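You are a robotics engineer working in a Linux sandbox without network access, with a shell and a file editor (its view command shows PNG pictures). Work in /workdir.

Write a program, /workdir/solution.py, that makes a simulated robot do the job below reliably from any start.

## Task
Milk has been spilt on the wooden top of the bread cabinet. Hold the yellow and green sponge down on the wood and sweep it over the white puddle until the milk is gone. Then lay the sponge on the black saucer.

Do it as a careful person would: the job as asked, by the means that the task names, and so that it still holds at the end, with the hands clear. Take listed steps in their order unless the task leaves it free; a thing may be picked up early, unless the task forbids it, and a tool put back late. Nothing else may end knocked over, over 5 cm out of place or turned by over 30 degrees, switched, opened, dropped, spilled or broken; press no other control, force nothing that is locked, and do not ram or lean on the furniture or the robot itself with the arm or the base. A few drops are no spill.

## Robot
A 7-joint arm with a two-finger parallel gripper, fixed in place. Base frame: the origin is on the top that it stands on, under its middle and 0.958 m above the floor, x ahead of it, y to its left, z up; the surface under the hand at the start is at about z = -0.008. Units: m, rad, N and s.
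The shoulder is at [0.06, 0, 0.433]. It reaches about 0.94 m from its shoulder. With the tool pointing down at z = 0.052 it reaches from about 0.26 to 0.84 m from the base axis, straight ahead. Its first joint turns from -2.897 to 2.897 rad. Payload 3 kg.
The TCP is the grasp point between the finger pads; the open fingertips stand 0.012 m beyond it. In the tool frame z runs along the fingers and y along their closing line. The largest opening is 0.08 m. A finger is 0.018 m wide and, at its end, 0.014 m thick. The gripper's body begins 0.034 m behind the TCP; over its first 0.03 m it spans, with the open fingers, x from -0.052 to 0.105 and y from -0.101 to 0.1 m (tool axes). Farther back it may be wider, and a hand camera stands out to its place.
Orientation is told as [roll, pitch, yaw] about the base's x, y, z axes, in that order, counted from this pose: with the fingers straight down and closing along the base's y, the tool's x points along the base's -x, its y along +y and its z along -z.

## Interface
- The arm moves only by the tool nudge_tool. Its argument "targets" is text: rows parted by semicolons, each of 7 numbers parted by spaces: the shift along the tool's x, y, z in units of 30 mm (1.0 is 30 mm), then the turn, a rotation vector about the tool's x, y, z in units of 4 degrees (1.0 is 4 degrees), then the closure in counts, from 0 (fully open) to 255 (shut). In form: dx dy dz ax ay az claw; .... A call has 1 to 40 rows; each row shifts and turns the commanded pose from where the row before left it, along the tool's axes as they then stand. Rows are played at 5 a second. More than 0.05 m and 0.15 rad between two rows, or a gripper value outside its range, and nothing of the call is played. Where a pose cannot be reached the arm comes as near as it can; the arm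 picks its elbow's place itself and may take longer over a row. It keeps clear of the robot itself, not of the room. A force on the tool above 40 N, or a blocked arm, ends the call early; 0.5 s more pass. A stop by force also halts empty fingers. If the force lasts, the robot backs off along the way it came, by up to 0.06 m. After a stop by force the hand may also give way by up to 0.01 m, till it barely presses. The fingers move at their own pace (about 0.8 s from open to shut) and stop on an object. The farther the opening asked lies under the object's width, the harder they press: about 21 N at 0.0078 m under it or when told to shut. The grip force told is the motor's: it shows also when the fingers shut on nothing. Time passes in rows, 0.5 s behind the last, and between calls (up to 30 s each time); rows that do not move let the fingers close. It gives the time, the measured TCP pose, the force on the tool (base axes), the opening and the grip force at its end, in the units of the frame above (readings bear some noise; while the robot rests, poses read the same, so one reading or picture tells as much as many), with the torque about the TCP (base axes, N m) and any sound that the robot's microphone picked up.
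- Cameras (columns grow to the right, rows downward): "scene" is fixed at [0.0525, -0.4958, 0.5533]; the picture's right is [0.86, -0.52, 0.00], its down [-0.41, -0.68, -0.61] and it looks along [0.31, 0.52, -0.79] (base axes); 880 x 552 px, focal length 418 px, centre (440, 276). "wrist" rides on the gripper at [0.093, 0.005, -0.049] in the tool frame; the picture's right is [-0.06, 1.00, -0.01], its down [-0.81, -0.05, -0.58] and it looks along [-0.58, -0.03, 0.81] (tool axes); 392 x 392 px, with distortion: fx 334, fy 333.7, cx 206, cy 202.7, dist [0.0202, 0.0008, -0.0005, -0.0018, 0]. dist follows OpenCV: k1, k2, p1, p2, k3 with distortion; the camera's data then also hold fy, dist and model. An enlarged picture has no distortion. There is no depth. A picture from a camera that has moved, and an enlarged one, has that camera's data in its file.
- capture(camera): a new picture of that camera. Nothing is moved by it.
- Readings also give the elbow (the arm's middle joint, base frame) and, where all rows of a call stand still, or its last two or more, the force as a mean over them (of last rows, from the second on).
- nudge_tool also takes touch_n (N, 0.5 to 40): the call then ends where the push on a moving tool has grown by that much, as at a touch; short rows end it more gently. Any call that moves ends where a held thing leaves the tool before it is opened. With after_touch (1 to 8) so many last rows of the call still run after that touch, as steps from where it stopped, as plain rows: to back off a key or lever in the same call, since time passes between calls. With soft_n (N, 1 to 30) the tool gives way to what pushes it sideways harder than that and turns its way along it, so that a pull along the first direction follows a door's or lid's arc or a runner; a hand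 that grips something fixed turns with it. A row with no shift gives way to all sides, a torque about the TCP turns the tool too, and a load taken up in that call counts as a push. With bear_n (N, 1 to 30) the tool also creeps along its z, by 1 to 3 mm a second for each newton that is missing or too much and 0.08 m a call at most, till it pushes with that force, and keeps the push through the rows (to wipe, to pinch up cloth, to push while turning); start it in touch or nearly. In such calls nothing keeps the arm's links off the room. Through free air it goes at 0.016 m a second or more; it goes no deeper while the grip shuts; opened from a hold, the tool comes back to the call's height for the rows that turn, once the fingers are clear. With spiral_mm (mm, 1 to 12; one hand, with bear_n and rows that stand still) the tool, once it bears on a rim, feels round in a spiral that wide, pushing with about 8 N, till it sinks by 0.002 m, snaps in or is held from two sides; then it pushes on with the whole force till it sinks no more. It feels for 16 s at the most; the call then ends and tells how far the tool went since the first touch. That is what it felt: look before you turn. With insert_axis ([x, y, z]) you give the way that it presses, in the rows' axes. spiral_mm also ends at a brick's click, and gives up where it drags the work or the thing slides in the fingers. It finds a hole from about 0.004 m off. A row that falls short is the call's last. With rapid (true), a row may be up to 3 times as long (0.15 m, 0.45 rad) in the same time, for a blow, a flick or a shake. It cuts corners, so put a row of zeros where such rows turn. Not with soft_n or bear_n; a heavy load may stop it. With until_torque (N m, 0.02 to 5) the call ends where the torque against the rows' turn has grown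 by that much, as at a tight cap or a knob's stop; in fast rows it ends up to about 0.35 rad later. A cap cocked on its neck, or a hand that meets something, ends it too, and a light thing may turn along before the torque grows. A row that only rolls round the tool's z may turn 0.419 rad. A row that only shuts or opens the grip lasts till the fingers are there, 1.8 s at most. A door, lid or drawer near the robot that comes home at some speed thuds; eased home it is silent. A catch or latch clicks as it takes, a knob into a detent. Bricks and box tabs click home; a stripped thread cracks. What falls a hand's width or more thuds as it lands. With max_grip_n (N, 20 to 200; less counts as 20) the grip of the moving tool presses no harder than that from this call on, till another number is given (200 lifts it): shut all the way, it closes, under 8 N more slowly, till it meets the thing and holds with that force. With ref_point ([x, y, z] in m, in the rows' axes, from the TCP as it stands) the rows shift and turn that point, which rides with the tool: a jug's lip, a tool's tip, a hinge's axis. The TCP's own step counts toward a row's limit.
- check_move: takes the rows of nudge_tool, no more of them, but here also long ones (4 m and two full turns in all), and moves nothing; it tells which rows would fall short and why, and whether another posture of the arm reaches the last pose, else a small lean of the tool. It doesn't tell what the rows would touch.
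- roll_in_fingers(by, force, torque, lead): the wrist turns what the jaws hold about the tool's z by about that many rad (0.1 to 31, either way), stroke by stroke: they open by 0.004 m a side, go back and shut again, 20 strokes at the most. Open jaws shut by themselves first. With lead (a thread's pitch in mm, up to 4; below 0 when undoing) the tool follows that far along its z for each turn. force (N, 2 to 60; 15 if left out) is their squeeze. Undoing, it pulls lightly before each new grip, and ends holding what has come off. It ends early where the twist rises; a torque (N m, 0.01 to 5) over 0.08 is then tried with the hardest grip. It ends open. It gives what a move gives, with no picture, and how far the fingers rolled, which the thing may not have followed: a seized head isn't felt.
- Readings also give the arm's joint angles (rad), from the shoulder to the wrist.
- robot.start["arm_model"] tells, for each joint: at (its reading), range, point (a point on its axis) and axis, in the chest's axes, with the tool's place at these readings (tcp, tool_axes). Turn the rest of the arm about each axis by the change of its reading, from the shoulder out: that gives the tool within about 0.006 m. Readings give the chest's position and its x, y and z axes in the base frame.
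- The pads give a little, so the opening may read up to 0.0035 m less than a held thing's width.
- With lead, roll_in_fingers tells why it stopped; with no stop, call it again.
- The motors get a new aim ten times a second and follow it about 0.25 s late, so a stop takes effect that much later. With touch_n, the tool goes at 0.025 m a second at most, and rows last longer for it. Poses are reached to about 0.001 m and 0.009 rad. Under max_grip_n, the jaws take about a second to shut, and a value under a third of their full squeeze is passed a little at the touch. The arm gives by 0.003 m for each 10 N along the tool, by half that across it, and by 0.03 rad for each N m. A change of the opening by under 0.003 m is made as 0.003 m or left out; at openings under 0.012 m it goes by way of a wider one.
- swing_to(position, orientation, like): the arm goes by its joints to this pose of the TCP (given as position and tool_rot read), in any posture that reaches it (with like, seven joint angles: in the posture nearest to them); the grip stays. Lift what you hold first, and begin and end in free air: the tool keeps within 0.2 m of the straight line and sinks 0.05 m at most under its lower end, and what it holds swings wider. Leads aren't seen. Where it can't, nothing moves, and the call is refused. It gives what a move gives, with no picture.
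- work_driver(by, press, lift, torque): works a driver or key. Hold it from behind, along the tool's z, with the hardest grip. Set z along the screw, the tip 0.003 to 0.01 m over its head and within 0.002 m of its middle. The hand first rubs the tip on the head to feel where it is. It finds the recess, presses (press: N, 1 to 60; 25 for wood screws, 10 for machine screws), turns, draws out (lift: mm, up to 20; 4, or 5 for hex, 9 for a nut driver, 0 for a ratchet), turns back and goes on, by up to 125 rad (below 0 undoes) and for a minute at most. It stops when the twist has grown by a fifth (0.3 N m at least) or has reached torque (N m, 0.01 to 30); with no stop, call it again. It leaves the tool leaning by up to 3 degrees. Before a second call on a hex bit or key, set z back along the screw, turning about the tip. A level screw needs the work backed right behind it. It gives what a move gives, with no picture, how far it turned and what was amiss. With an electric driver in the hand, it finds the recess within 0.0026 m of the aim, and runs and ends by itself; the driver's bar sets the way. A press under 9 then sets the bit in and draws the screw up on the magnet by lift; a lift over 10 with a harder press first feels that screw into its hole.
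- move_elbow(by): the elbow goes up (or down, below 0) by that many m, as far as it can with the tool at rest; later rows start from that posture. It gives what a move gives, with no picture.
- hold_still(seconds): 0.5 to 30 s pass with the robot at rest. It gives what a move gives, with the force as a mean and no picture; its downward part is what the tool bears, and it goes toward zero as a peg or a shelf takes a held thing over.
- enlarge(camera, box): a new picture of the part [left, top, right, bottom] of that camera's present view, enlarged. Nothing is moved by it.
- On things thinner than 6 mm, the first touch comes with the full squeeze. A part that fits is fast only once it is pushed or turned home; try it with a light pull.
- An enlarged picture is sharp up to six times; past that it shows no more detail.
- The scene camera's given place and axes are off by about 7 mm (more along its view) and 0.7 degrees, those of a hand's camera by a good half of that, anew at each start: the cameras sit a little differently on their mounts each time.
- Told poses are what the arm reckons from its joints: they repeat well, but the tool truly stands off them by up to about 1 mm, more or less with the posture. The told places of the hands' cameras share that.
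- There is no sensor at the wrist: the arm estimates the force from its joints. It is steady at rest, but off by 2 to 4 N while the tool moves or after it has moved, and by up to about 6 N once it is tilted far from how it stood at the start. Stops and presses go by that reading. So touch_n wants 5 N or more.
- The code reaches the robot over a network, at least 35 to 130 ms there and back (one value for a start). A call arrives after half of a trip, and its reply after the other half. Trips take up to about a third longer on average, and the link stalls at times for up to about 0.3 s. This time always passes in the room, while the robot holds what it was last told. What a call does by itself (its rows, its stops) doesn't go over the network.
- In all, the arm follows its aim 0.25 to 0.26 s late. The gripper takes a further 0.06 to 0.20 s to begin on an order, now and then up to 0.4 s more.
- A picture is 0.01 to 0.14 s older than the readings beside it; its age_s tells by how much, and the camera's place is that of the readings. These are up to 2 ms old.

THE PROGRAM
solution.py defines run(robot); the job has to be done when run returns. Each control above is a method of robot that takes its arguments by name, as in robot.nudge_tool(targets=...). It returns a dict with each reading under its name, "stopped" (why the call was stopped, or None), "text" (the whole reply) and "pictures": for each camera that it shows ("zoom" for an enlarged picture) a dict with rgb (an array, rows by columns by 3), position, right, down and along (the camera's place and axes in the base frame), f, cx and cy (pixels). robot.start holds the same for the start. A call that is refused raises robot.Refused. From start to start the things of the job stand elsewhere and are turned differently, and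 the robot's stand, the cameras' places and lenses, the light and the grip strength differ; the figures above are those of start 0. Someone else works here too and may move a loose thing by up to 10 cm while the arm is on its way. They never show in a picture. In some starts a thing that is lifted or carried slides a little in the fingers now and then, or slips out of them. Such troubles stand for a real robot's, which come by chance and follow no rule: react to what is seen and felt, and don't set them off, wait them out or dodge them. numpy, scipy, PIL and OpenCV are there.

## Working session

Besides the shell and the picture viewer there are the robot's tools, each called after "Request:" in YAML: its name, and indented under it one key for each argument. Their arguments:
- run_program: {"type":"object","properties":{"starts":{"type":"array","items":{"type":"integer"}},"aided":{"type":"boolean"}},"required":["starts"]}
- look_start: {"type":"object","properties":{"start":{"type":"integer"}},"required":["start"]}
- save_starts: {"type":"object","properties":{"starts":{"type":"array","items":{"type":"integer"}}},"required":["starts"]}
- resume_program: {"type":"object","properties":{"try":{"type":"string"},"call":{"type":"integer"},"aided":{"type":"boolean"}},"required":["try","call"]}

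Start 0 reads:
clock: 0.0
position: [0.3996, -0.2844, 0.2925]
tool_rot: [0.0, 0.0, 0.0]
ft_force: [0.0, 0.0, 0.0]
wrist_torque: [0.0, 0.0, 0.0]
finger_gap: 0.08
grip_force: 0.1
joint angles: [-0.688, -0.082, -0.009, 2.571, -0.002, 0.653, -0.696]
elbow: [0.103, -0.0369, 0.7553]
chest position: [0.0001, 0.0, 0.4329]
chest axes: [[1.0, 0.0003, 0.0], [-0.0003, 1.0, 0.0], [0.0, 0.0, 1.0]]
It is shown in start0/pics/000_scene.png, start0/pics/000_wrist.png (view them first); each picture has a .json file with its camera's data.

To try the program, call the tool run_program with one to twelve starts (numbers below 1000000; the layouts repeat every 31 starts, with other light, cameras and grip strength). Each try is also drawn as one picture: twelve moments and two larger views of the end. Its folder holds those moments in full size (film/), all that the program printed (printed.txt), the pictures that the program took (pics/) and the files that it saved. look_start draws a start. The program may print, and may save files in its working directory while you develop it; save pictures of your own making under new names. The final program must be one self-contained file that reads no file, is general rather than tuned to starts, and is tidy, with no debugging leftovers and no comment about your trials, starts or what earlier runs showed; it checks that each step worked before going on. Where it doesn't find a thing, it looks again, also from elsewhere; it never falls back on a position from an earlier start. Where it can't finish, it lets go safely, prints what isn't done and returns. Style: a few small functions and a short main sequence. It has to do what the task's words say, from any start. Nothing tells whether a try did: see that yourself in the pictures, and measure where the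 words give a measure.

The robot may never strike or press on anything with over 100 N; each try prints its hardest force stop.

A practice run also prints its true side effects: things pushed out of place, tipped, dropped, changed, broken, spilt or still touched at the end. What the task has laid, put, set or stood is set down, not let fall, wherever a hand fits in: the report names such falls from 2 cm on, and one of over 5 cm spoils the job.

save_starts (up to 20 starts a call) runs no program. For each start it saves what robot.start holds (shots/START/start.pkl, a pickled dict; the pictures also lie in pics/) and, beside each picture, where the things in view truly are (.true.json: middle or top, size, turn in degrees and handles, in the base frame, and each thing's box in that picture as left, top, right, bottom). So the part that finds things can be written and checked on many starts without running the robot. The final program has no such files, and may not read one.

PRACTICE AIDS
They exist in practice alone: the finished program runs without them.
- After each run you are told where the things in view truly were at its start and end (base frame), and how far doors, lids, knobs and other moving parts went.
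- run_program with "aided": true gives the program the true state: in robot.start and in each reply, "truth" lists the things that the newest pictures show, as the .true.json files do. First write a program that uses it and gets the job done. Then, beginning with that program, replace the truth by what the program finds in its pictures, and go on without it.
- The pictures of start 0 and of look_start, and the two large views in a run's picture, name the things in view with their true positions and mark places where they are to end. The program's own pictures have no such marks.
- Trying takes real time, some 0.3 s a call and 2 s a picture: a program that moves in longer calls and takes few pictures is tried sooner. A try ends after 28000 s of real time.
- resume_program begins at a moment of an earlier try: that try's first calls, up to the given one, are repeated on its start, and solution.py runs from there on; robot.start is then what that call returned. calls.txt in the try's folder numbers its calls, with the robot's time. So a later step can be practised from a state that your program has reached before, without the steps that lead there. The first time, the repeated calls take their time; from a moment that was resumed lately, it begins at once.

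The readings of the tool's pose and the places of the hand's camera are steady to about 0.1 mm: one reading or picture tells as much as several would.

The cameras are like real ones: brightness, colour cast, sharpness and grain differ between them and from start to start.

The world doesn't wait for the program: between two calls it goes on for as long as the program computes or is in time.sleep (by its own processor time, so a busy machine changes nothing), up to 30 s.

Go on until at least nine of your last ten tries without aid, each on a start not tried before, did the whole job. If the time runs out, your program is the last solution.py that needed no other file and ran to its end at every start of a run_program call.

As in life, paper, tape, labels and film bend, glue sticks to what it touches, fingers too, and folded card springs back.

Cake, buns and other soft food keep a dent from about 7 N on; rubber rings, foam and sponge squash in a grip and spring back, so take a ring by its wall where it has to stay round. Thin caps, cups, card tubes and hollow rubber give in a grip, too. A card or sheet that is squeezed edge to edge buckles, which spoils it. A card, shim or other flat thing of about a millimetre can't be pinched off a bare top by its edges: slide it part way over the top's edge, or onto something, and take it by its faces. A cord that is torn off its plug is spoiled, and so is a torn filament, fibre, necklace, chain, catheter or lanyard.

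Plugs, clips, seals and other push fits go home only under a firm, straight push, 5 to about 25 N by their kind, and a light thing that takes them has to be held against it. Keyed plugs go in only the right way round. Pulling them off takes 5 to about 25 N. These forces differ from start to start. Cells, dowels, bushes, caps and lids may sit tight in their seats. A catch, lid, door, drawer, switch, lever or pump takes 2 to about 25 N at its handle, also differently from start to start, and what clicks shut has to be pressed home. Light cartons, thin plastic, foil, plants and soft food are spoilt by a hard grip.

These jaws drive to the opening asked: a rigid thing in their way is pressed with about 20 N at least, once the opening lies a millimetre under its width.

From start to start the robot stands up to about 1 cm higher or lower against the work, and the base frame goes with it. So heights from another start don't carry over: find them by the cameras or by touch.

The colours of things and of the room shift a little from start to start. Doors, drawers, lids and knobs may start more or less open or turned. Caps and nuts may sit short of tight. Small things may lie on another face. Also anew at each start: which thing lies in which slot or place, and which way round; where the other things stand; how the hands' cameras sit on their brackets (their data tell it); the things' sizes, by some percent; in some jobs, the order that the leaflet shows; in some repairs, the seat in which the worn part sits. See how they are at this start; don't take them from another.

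```bash
cd /workdir; ls -laR . | head -50; cat start0/pics/*.json; nproc; python3 -c "import cv2, scipy, numpy; print(cv2.__version__, scipy.__version__, numpy.__version__)"
```

```text
.:
total 16
drwxr-xr-x  4 agent agent 4096 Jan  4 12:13 .
drwxr-xr-x 22 root  root  4096 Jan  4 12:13 ..
drwxr-xr-x  2 agent agent 4096 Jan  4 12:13 pics
drwxr-xr-x  3 agent agent 4096 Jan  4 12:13 start0

./pics:
total 8
drwxr-xr-x 2 agent agent 4096 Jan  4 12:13 .
drwxr-xr-x 4 agent agent 4096 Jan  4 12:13 ..

./start0:
total 12
drwxr-xr-x 3 agent agent 4096 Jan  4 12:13 .
drwxr-xr-x 4 agent agent 4096 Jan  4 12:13 ..
drwxr-xr-x 2 agent agent 4096 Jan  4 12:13 pics

./start0/pics:
total 728
drwxr-xr-x 2 agent agent   4096 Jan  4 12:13 .
drwxr-xr-x 3 agent agent   4096 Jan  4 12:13 ..
-rw-r--r-- 1 agent agent    198 Jan  1  1970 000_scene.json
-rw-r--r-- 1 agent agent 596074 Jan  1  1970 000_scene.png
-rw-r--r-- 1 agent agent    276 Jan  1  1970 000_wrist.json
-rw-r--r-- 1 agent agent 129677 Jan  1  1970 000_wrist.png
{"position": [0.0525, -0.4958, 0.5533], "right": [0.8566, -0.5159, 0.0], "down": [-0.4091, -0.6793, -0.6093], "along": [0.3143, 0.5219, -0.793], "f": 418.4, "cx": 440.0, "cy": 276.0, "age_s": 0.098}{"position": [0.3063, -0.2786, 0.3415], "right": [0.058, 0.9983, 0.0096], "down": [0.811, -0.0527, 0.5826], "along": [0.5821, -0.026, -0.8127], "f": 334.0, "cx": 206.0, "cy": 202.7, "fy": 333.7, "dist": [0.0202, 0.0008, -0.0005, -0.0018, 0], "model": "radial", "age_s": 0.123}2
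4.12.0 1.16.1 2.3.5
```

View /workdir/start0/pics/000_scene.png

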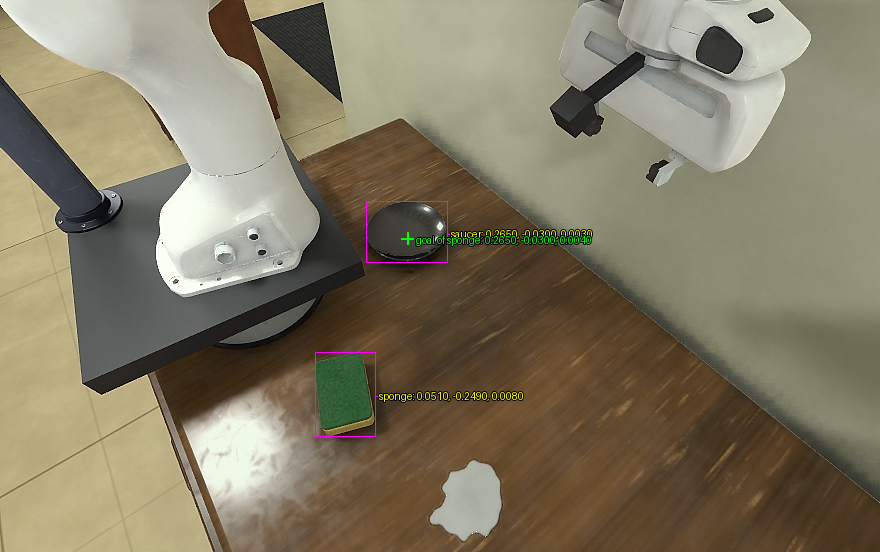

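View /workdir/start0/pics/000_wrist.png

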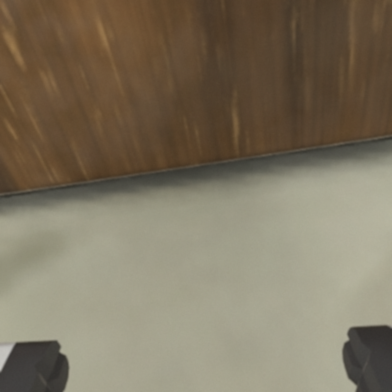

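Request:
save_starts:
  starts: [0,1,2,3,4,5,6,7,8,9,10,11,12,13,14,15,16,17,18,19]

```text
shots/0: start.pkl, pics/000_scene.true.json, pics/000_wrist.true.json
shots/1: start.pkl, pics/000_scene.true.json, pics/000_wrist.true.json
shots/2: start.pkl, pics/000_scene.true.json, pics/000_wrist.true.json
shots/3: start.pkl, pics/000_scene.true.json, pics/000_wrist.true.json
shots/4: start.pkl, pics/000_scene.true.json, pics/000_wrist.true.json
shots/5: start.pkl, pics/000_scene.true.json, pics/000_wrist.true.json
shots/6: start.pkl, pics/000_scene.true.json, pics/000_wrist.true.json
shots/7: start.pkl, pics/000_scene.true.json, pics/000_wrist.true.json
shots/8: start.pkl, pics/000_scene.true.json, pics/000_wrist.true.json
shots/9: start.pkl, pics/000_scene.true.json, pics/000_wrist.true.json
shots/10: start.pkl, pics/000_scene.true.json, pics/000_wrist.true.json
shots/11: start.pkl, pics/000_scene.true.json, pics/000_wrist.true.json
shots/12: start.pkl, pics/000_scene.true.json, pics/000_wrist.true.json
shots/13: start.pkl, pics/000_scene.true.json, pics/000_wrist.true.json
shots/14: start.pkl, pics/000_scene.true.json, pics/000_wrist.true.json
shots/15: start.pkl, pics/000_scene.true.json, pics/000_wrist.true.json
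shots/16: start.pkl, pics/000_scene.true.json, pics/000_wrist.true.json
shots/17: start.pkl, pics/000_scene.true.json, pics/000_wrist.true.json
shots/18: start.pkl, pics/000_scene.true.json, pics/000_wrist.true.json
shots/19: start.pkl, pics/000_scene.true.json, pics/000_wrist.true.json
```

```bash
cd /workdir; ls shots/0 shots/0/pics; cat shots/0/pics/*.true.json; python3 -c "
import pickle
d=pickle.load(open('shots/0/start.pkl','rb'))
for k,v in d.items():
    if k=='pictures':
        for c,p in v.items(): print(c,{a:(b if a!='rgb' else b.shape) for a,b in p.items()})
    else: print(k,repr(v))
"
```

```text
shots/0:
pics
start.pkl

shots/0/pics:
000_scene.json
000_scene.png
000_scene.true.json
000_wrist.json
000_wrist.png
000_wrist.true.json
{"time_s": 0.0, "things": [{"name": "sponge", "centre": [0.051, -0.249, 0.008], "corners": [[0.068, -0.301, -0.005], [0.092, -0.214, -0.005], [0.035, -0.198, 0.009], [0.01, -0.284, 0.021]], "top_z": 0.024, "box": [315, 352, 375, 436]}, {"name": "saucer", "centre": [0.265, -0.03, 0.003], "size": [0.144, 0.144, 0.021], "yaw": -98.0, "tilt": 0, "foot_top_z": [-0.008, 0.014], "box": [366, 201, 447, 262]}]}{"time_s": 0.0, "things": [{"name": "sponge", "centre": [0.051, -0.249, 0.008], "corners": [[0.068, -0.301, -0.005], [0.092, -0.214, -0.005], [0.035, -0.198, 0.009], [0.01, -0.284, 0.021]], "top_z": 0.024}, {"name": "saucer", "centre": [0.265, -0.03, 0.003], "size": [0.144, 0.144, 0.021], "yaw": -98.0, "tilt": 0, "foot_top_z": [-0.008, 0.014]}]}stopped None
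text 'clock: 0.0\nposition: [0.3996, -0.2844, 0.2925]\ntool_rot: [0.0, 0.0, 0.0]\nft_force: [0.0, 0.0, 0.0]\nwrist_torque: [0.0, 0.0, 0.0]\nfinger_gap: 0.08\ngrip_force: 0.1\njoint angles: [-0.688, -0.082, -0.009, 2.571, -0.002, 0.653, -0.696]\nelbow: [0.103, -0.0369, 0.7553]\nchest position: [0.0001, 0.0, 0.4329]\nchest axes: [[1.0, 0.0003, 0.0], [-0.0003, 1.0, 0.0], [0.0, 0.0, 1.0]]'
clock 0.0
position [0.3996, -0.2844, 0.2925]
tool_rot [0.0, 0.0, 0.0]
ft_force [0.0, 0.0, 0.0]
wrist_torque [0.0, 0.0, 0.0]
finger_gap 0.08
grip_force 0.1
joint angles [-0.688, -0.082, -0.009, 2.571, -0.002, 0.653, -0.696]
elbow [0.103, -0.0369, 0.7553]
chest position [0.0001, 0.0, 0.4329]
chest axes [[1.0, 0.0003, 0.0], [-0.0003, 1.0, 0.0], [0.0, 0.0, 1.0]]
scene {'position': array([ 0.0525, -0.4958,  0.5533]), 'right': array([ 0.8566, -0.5159,  0.    ]), 'down': array([-0.4091, -0.6793, -0.6093]), 'along': array([ 0.3143,  0.5219, -0.793 ]), 'f': 418.4, 'cx': 440.0, 'cy': 276.0, 'age_s': 0.098, 'rgb': (552, 880, 3)}
wrist {'position': array([ 0.3063, -0.2786,  0.3415]), 'right': array([0.058 , 0.9983, 0.0096]), 'down': array([ 0.811 , -0.0527,  0.5826]), 'along': array([ 0.5821, -0.026 , -0.8127]), 'f': 334.0, 'cx': 206.0, 'cy': 202.7, 'fy': 333.7, 'dist': array([ 0.0202,  0.0008, -0.0005, -0.0018,  0.    ]), 'model': 'radial', 'age_s': 0.123, 'rgb': (392, 392, 3)}
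arm_model {'at': [-0.68836, -0.08116, -0.00942, 2.57087, -0.0014, 0.65206, -0.69691], 'range': [[-2.86234, 2.86234], [-1.72788, 1.72788], [-2.86234, 2.86234], [0.10472, 3.03687], [-2.86234, 2.86234], [-0.57596, 3.12414], [-3.64774, 2.07694]], 'point': [[0.06, 0.0, 0.0], [0.06, 0.0, 0.0], [0.0402, 0.0163, 0.315], [0.1032, -0.0365, 0.3217], [0.3321, -0.2282, 0.0665], [0.3321, -0.2282, 0.0665], [0.3996, -0.2847, -0.0405]], 'axis': [[0.0, 0.0, 1.0], [0.6352, 0.7723, 0.0], [-0.0627, 0.0516, 0.9967], [0.6424, 0.7663, 0.0008], [0.4653, -0.3893, -0.7949], [0.6416, 0.7671, -0.0001], [-0.0001, 0.0, -1.0]], 'slides': [False, False, False, False, False, False, False], 'tcp': [0.3996, -0.2847, -0.1405], 'tool_axes': [[-1.0, -0.0004, 0.0001], [-0.0004, 1.0, 0.0], [-0.0001, 0.0, -1.0]]}
```

```bash
cd /workdir; mkdir -p dev; cat > dev/mont.py <<'E'
import pickle,cv2,numpy as np,sys
for name,rng in (('a',range(0,10)),('b',range(10,20))):
    ims=[]
    for i in rng:
        d=pickle.load(open(f'shots/{i}/start.pkl','rb'))
        im=cv2.resize(d['pictures']['scene']['rgb'],(616,386),interpolation=cv2.INTER_AREA)[:,:,::-1].copy()
        cv2.putText(im,str(i),(5,25),0,0.9,(0,0,255),2); ims.append(im)
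    while len(ims)%3: ims.append(ims[0]*0)
    cv2.imwrite(f'dev/m_{name}.png',np.vstack([np.hstack(ims[j:j+3]) for j in range(0,len(ims),3)]))
E
python3 dev/mont.py
```

```text
(no output)
```

View /workdir/dev/m_a.png

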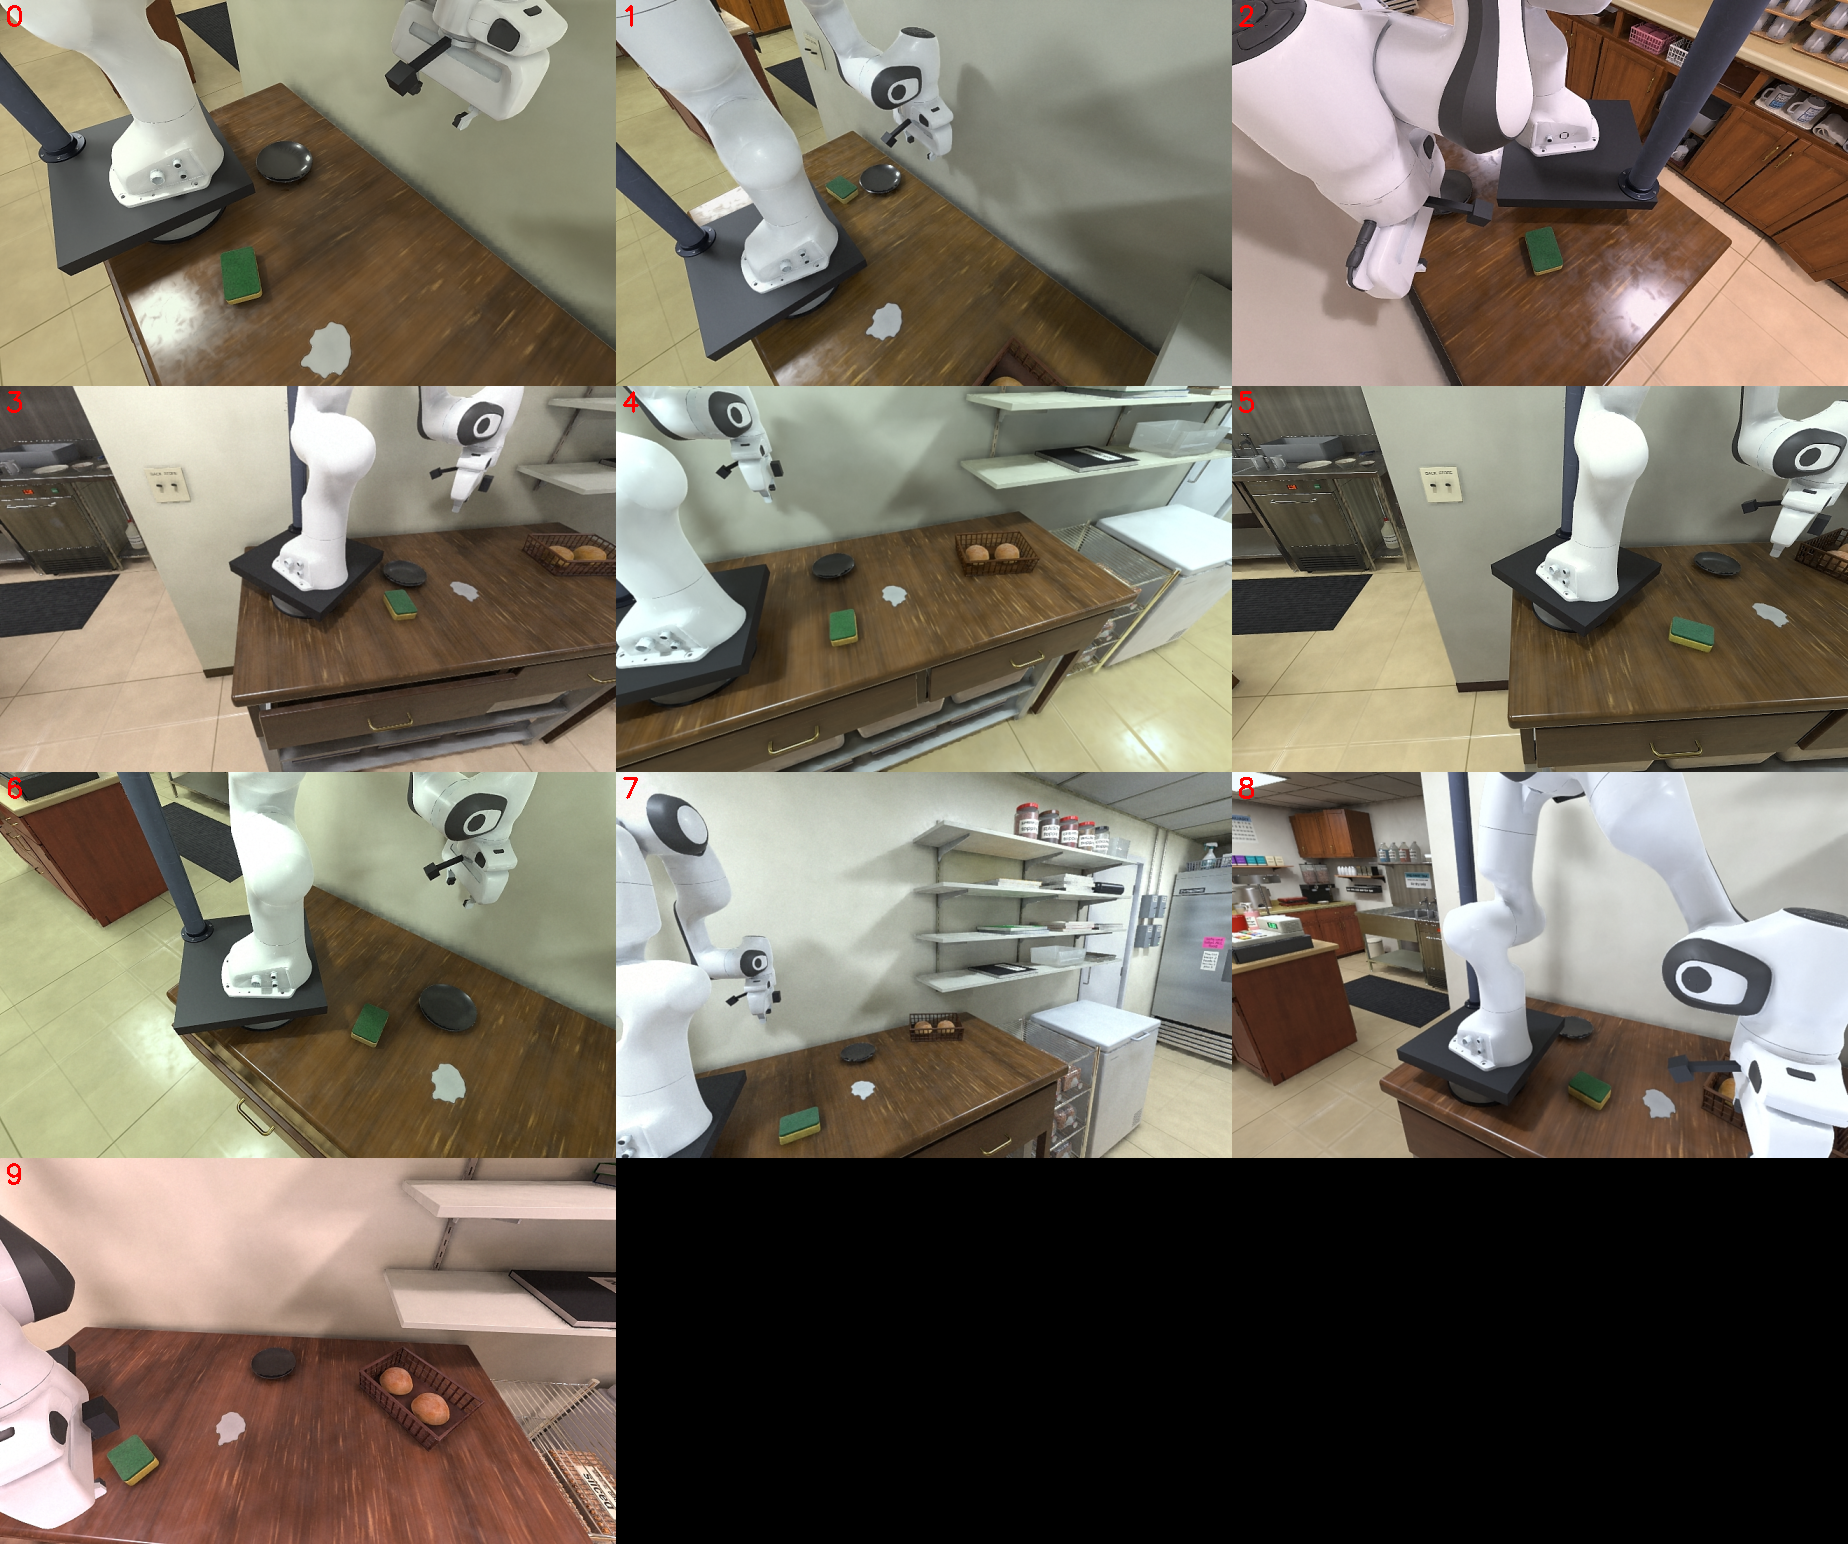

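View /workdir/dev/m_b.png

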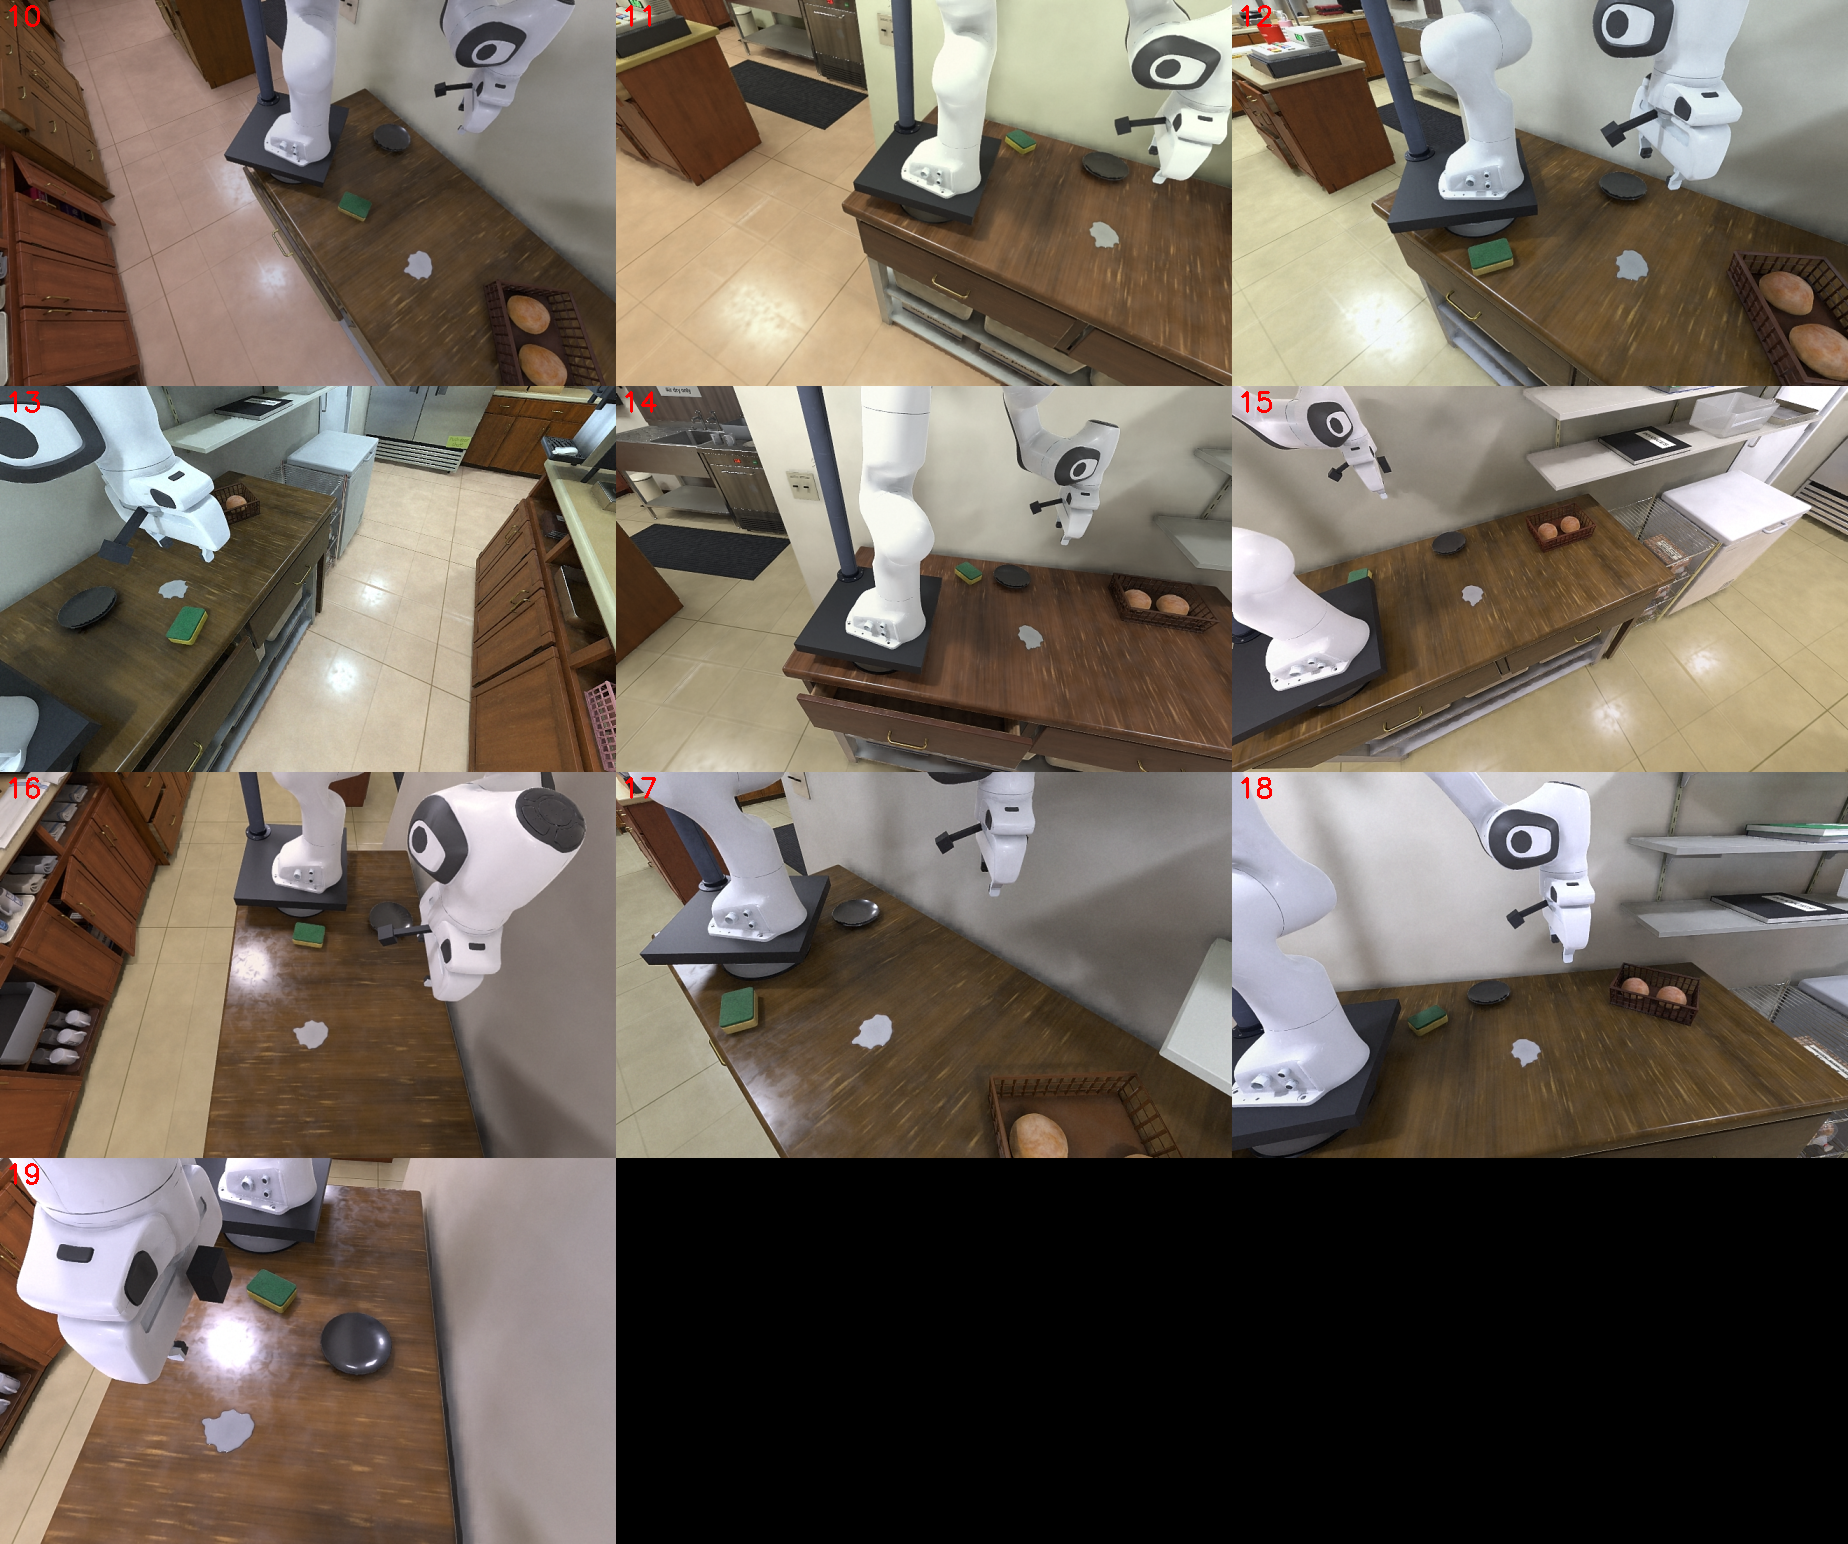

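```bash
cd /workdir; cat > dev/info.py <<'E'
import pickle,json,numpy as np
np.set_printoptions(precision=3,suppress=True,linewidth=200)
for i in range(20):
    d=pickle.load(open(f'shots/{i}/start.pkl','rb'))
    t=json.load(open(f'shots/{i}/pics/000_scene.true.json'))
    s=d['pictures']['scene']
    print(i,'tcp',d['position'],d['tool_rot'],'cam',s['position'],s['f'],s.get('dist'),'chest',d['chest position'],'q',d['joint angles'])
    print('    ',[(x['name'],x['centre'],round(float(np.hypot(x['centre'][0]-.06,x['centre'][1])),3),x.get('size'),x.get('top_z',x.get('foot_top_z'))) for x in t['things'] if x['name'] in('sponge','saucer')],[(x['name'],x['centre']) for x in t['things'] if x['name'] not in('sponge','saucer')])
E
python3 dev/info.py
```

```text
0 tcp [0.3996, -0.2844, 0.2925] [0.0, 0.0, 0.0] cam [ 0.052 -0.496  0.553] 418.4 None chest [0.0001, 0.0, 0.4329] q [-0.688, -0.082, -0.009, 2.571, -0.002, 0.653, -0.696]
     [('sponge', [0.051, -0.249, 0.008], 0.249, None, 0.024), ('saucer', [0.265, -0.03, 0.003], 0.207, [0.144, 0.144, 0.021], [-0.008, 0.014])] []
1 tcp [0.4106, 0.0012, 0.2284] [0.0, 0.0, 0.0] cam [ 0.053 -0.495  0.712] 416.1 None chest [-0.0, -0.0002, 0.4331] q [0.002, -0.14, 0.002, 2.883, 0.002, 0.398, 0.003]
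     [('sponge', [0.231, 0.205, 0.006], 0.267, None, 0.022), ('saucer', [0.361, 0.172, 0.001], 0.347, [0.144, 0.144, 0.021], [-0.01, 0.012])] []
2 tcp [0.2212, 0.3463, 0.2078] [0.002, -0.002, 0.0] cam [0.05  0.495 0.554] 358.3 None chest [0.0, -0.0001, 0.4331] q [1.115, 0.012, 0.021, 2.786, -0.002, 0.342, 1.138]
     [('sponge', [0.044, 0.294, 0.009], 0.294, None, 0.025), ('saucer', [0.304, 0.137, 0.004], 0.28, [0.144, 0.144, 0.021], [-0.007, 0.015])] []
3 tcp [0.2887, 0.3743, 0.2477] [0.0, 0.0, 0.0] cam [ 0.396 -0.495  0.558] 366.8 None chest [-0.0001, 0.0002, 0.433] q [1.019, 0.019, 0.002, 2.602, 0.0, 0.518, 1.023]
     [('sponge', [0.261, 0.113, 0.012], 0.231, None, 0.027), ('saucer', [0.213, 0.273, 0.006], 0.313, [0.144, 0.144, 0.021], [-0.005, 0.017])] []
4 tcp [0.1947, 0.3613, 0.2571] [0.0, 0.0, 0.0] cam [ 0.402 -0.494  0.555] 364.0 None chest [-0.0, 0.0, 0.4331] q [1.166, -0.143, 0.052, 2.77, 0.016, 0.517, 1.204]
     [('sponge', [0.333, -0.013, 0.009], 0.273, None, 0.025), ('saucer', [0.322, 0.281, 0.004], 0.384, [0.144, 0.144, 0.021], [-0.007, 0.014])] []
5 tcp [0.3647, 0.32, 0.212] [0.0, 0.0, 0.0] cam [ 0.395 -0.495  0.557] 408.1 None chest [0.0001, 0.0, 0.433] q [0.805, 0.127, 0.005, 2.595, -0.002, 0.421, 0.81]
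     [('sponge', [0.299, 0.112, 0.011], 0.264, None, 0.027), ('saucer', [0.225, 0.492, 0.005], 0.519, [0.144, 0.144, 0.021], [-0.005, 0.016])] []
6 tcp [0.5112, 0.0623, 0.231] [0.0, 0.0, 0.0] cam [ 0.051 -0.495  0.716] 442.3 None chest [0.0, -0.0, 0.4328] q [0.133, 0.103, 0.003, 2.552, 0.0, 0.487, 0.138]
     [('sponge', [0.255, -0.147, 0.011], 0.244, None, 0.027), ('saucer', [0.468, -0.13, 0.006], 0.428, [0.144, 0.144, 0.021], [-0.005, 0.017])] []
7 tcp [0.1872, 0.3649, 0.2202] [0.0, 0.0, -0.002] cam [ 0.403 -0.643  0.563] 351.6 None chest [-0.0, 0.0, 0.4332] q [1.178, -0.021, 0.058, 2.772, 0.003, 0.391, 1.234]
     [('sponge', [0.308, 0.024, 0.013], 0.249, None, 0.029), ('saucer', [0.502, 0.344, 0.008], 0.56, [0.144, 0.144, 0.021], [-0.003, 0.019])] []
8 tcp [0.5395, -0.1481, 0.2307] [0.0, 0.002, 0.0] cam [ 0.397 -0.493  0.556] 389.1 None chest [0.0, -0.0002, 0.4329] q [-0.274, 0.209, -0.024, 2.395, 0.009, 0.541, -0.305]
     [('sponge', [0.28, 0.054, 0.007], 0.227, None, 0.023), ('saucer', [0.145, 0.316, 0.002], 0.327, [0.144, 0.144, 0.021], [-0.009, 0.013])] [('bread roll', [0.631, 0.194, 0.019]), ('roll basket', [0.687, 0.174, 0.026])]
9 tcp [0.2484, -0.3519, 0.2344] [0.0, 0.0, 0.0] cam [ 0.404 -0.645  0.562] 349.0 None chest [-0.0001, 0.0, 0.4331] q [-1.073, -0.037, -0.007, 2.731, 0.0, 0.449, -1.08]
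     [('sponge', [0.224, -0.213, 0.016], 0.269, None, 0.032), ('saucer', [0.637, -0.128, 0.01], 0.591, [0.144, 0.144, 0.021], [0.0, 0.021])] []
10 tcp [0.4729, 0.1094, 0.2504] [0.0, 0.0, 0.0] cam [ 0.219 -0.496  0.719] 334.2 None chest [-0.0002, -0.0001, 0.4331] q [0.248, -0.016, 0.01, 2.641, 0.0, 0.518, 0.258]
     [('sponge', [0.261, -0.133, 0.015], 0.241, None, 0.031), ('saucer', [0.334, 0.21, 0.01], 0.345, [0.144, 0.144, 0.021], [-0.001, 0.02])] []
11 tcp [0.4852, -0.0005, 0.2868] [0.0, 0.0, 0.0] cam [ 0.218 -0.645  0.722] 457.3 None chest [-0.0001, 0.0001, 0.4329] q [0.103, -0.117, -0.106, 2.632, -0.021, 0.627, 0.014]
     [('sponge', [0.201, 0.348, 0.016], 0.375, None, 0.032), ('saucer', [0.486, 0.319, 0.011], 0.532, [0.144, 0.144, 0.021], [0.0, 0.021])] []
12 tcp [0.3304, -0.2828, 0.291] [0.0, 0.0, 0.0] cam [ 0.051 -0.644  0.561] 416.0 None chest [-0.0001, -0.0, 0.4331] q [-0.801, -0.225, -0.007, 2.737, -0.002, 0.63, -0.806]
     [('sponge', [0.022, -0.195, 0.015], 0.199, None, 0.031), ('saucer', [0.44, 0.009, 0.01], 0.38, [0.144, 0.144, 0.021], [-0.001, 0.021])] [('bread roll', [0.619, -0.41, 0.026]), ('roll basket', [0.602, -0.468, 0.034]), ('bread roll', [0.587, -0.52, 0.026])]
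13 tcp [0.4284, -0.1793, 0.2855] [0.0, 0.0, 0.0] cam [ 0.225 -0.498  0.555] 331.1 None chest [-0.0, 0.0001, 0.433] q [-0.447, -0.155, -0.007, 2.681, -0.002, 0.618, -0.452]
     [('sponge', [0.389, -0.085, 0.01], 0.34, None, 0.026), ('saucer', [0.328, 0.222, 0.005], 0.348, [0.144, 0.144, 0.021], [-0.006, 0.015])] []
14 tcp [0.484, 0.2813, 0.2874] [0.0, 0.0, 0.002] cam [ 0.219 -0.494  0.715] 392.8 None chest [0.0, 0.0001, 0.433] q [0.588, 0.101, -0.003, 2.354, 0.0, 0.686, 0.585]
     [('sponge', [0.233, 0.374, 0.009], 0.412, None, 0.025), ('saucer', [0.403, 0.391, 0.003], 0.52, [0.144, 0.144, 0.021], [-0.007, 0.014])] [('bread roll', [0.827, 0.332, 0.02])]
15 tcp [0.3023, 0.3792, 0.2946] [0.0, 0.0, 0.002] cam [ 0.403 -0.496  0.716] 333.1 None chest [-0.0001, 0.0, 0.433] q [0.948, -0.066, 0.056, 2.546, 0.005, 0.661, 0.997]
     [('sponge', [0.076, 0.311, 0.012], 0.311, None, 0.027), ('saucer', [0.429, 0.351, 0.006], 0.509, [0.144, 0.144, 0.021], [-0.005, 0.017])] []
16 tcp [0.2683, -0.4047, 0.2947] [0.0, -0.001, -0.002] cam [ 0.05  -0.646  0.719] 378.1 None chest [0.0, 0.0001, 0.433] q [-1.089, -0.054, -0.007, 2.532, 0.0, 0.663, -1.094]
     [('sponge', [0.037, -0.191, 0.015], 0.192, None, 0.03), ('saucer', [0.304, -0.111, 0.009], 0.268, [0.144, 0.144, 0.021], [-0.001, 0.02])] []
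17 tcp [0.5512, -0.0985, 0.2654] [0.0, 0.0, 0.0] cam [ 0.4   -0.644  0.556] 436.0 None chest [-0.0001, -0.0, 0.433] q [-0.597, 0.138, 0.393, 2.391, -0.091, 0.625, -0.133]
     [('sponge', [0.015, -0.216, 0.01], 0.221, None, 0.026), ('saucer', [0.223, 0.153, 0.005], 0.224, [0.144, 0.144, 0.021], [-0.006, 0.015])] []
18 tcp [0.5498, 0.0276, 0.3063] [0.0, 0.0, 0.0] cam [ 0.402 -0.493  0.557] 404.3 None chest [0.0001, 0.0001, 0.4328] q [-0.403, 0.017, 0.459, 2.407, -0.012, 0.719, 0.065]
     [('sponge', [0.206, 0.223, 0.01], 0.267, None, 0.025), ('saucer', [0.392, 0.332, 0.004], 0.47, [0.144, 0.144, 0.021], [-0.007, 0.015])] []
19 tcp [0.0611, -0.4761, 0.2824] [-0.002, 0.0, -0.002] cam [ 0.22  -0.646  0.558] 435.4 None chest [-0.0, 0.0001, 0.433] q [-1.562, 0.028, -0.005, 2.47, 0.002, 0.642, -1.569]
     [('sponge', [0.068, -0.232, 0.014], 0.232, None, 0.03), ('saucer', [0.263, -0.332, 0.009], 0.389, [0.144, 0.144, 0.021], [-0.002, 0.02])] []
```

```bash
cd /workdir; cat > dev/top.py <<'E'
import pickle,json,numpy as np,cv2
def proj(p,P):
    d=P-p['position']; z=d@p['along']; z=np.where(z>0.02,z,np.nan); x=d@p['right']/z; y=d@p['down']/z
    if p.get('dist') is not None:
        k1,k2,p1,p2,k3=p['dist']; r=x*x+y*y; g=1+k1*r+k2*r*r+k3*r**3
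        x,y=x*g+2*p1*x*y+p2*(r+2*x*x),y*g+p1*(r+2*y*y)+2*p2*x*y
    return np.nan_to_num(p['cx']+p['f']*x,nan=-9),np.nan_to_num(p['cy']+p.get('fy',p['f'])*y,nan=-9)
ims=[];ws=[]
for i in range(20):
    d=pickle.load(open(f'shots/{i}/start.pkl','rb'))
    X,Y=np.meshgrid(np.arange(-.5,1.0,.004),np.arange(.7,-.9,-.004))
    u,v=proj(d['pictures']['scene'],np.dstack([X,Y,X*0]))
    im=cv2.remap(d['pictures']['scene']['rgb'],u.astype('f4'),v.astype('f4'),1)[:,:,::-1].copy()
    px=lambda x,y:(int((x+.5)/.004),int((.7-y)/.004))
    cv2.circle(im,px(0,0),3,(0,0,255),-1);cv2.circle(im,px(.06,0),int(.3/.004),(0,0,255),1);cv2.circle(im,px(.06,0),int(.6/.004),(0,0,255),1)
    cv2.circle(im,px(*d['position'][:2]),4,(255,0,0),-1);cv2.circle(im,px(*d['pictures']['scene']['position'][:2]),4,(0,255,255),-1)
    cv2.putText(im,str(i),(5,25),0,0.9,(0,0,255),2); ims.append(im)
    w=cv2.resize(d['pictures']['wrist']['rgb'],(240,240))[:,:,::-1].copy();cv2.putText(w,str(i),(5,25),0,0.9,(0,0,255),2);ws.append(w)
cv2.imwrite('dev/top.png',np.vstack([np.hstack(ims[j:j+5]) for j in range(0,20,5)]))
cv2.imwrite('dev/wr.png',np.vstack([np.hstack(ws[j:j+5]) for j in range(0,20,5)]))
E
python3 dev/top.py
```

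```text
(no output)
```

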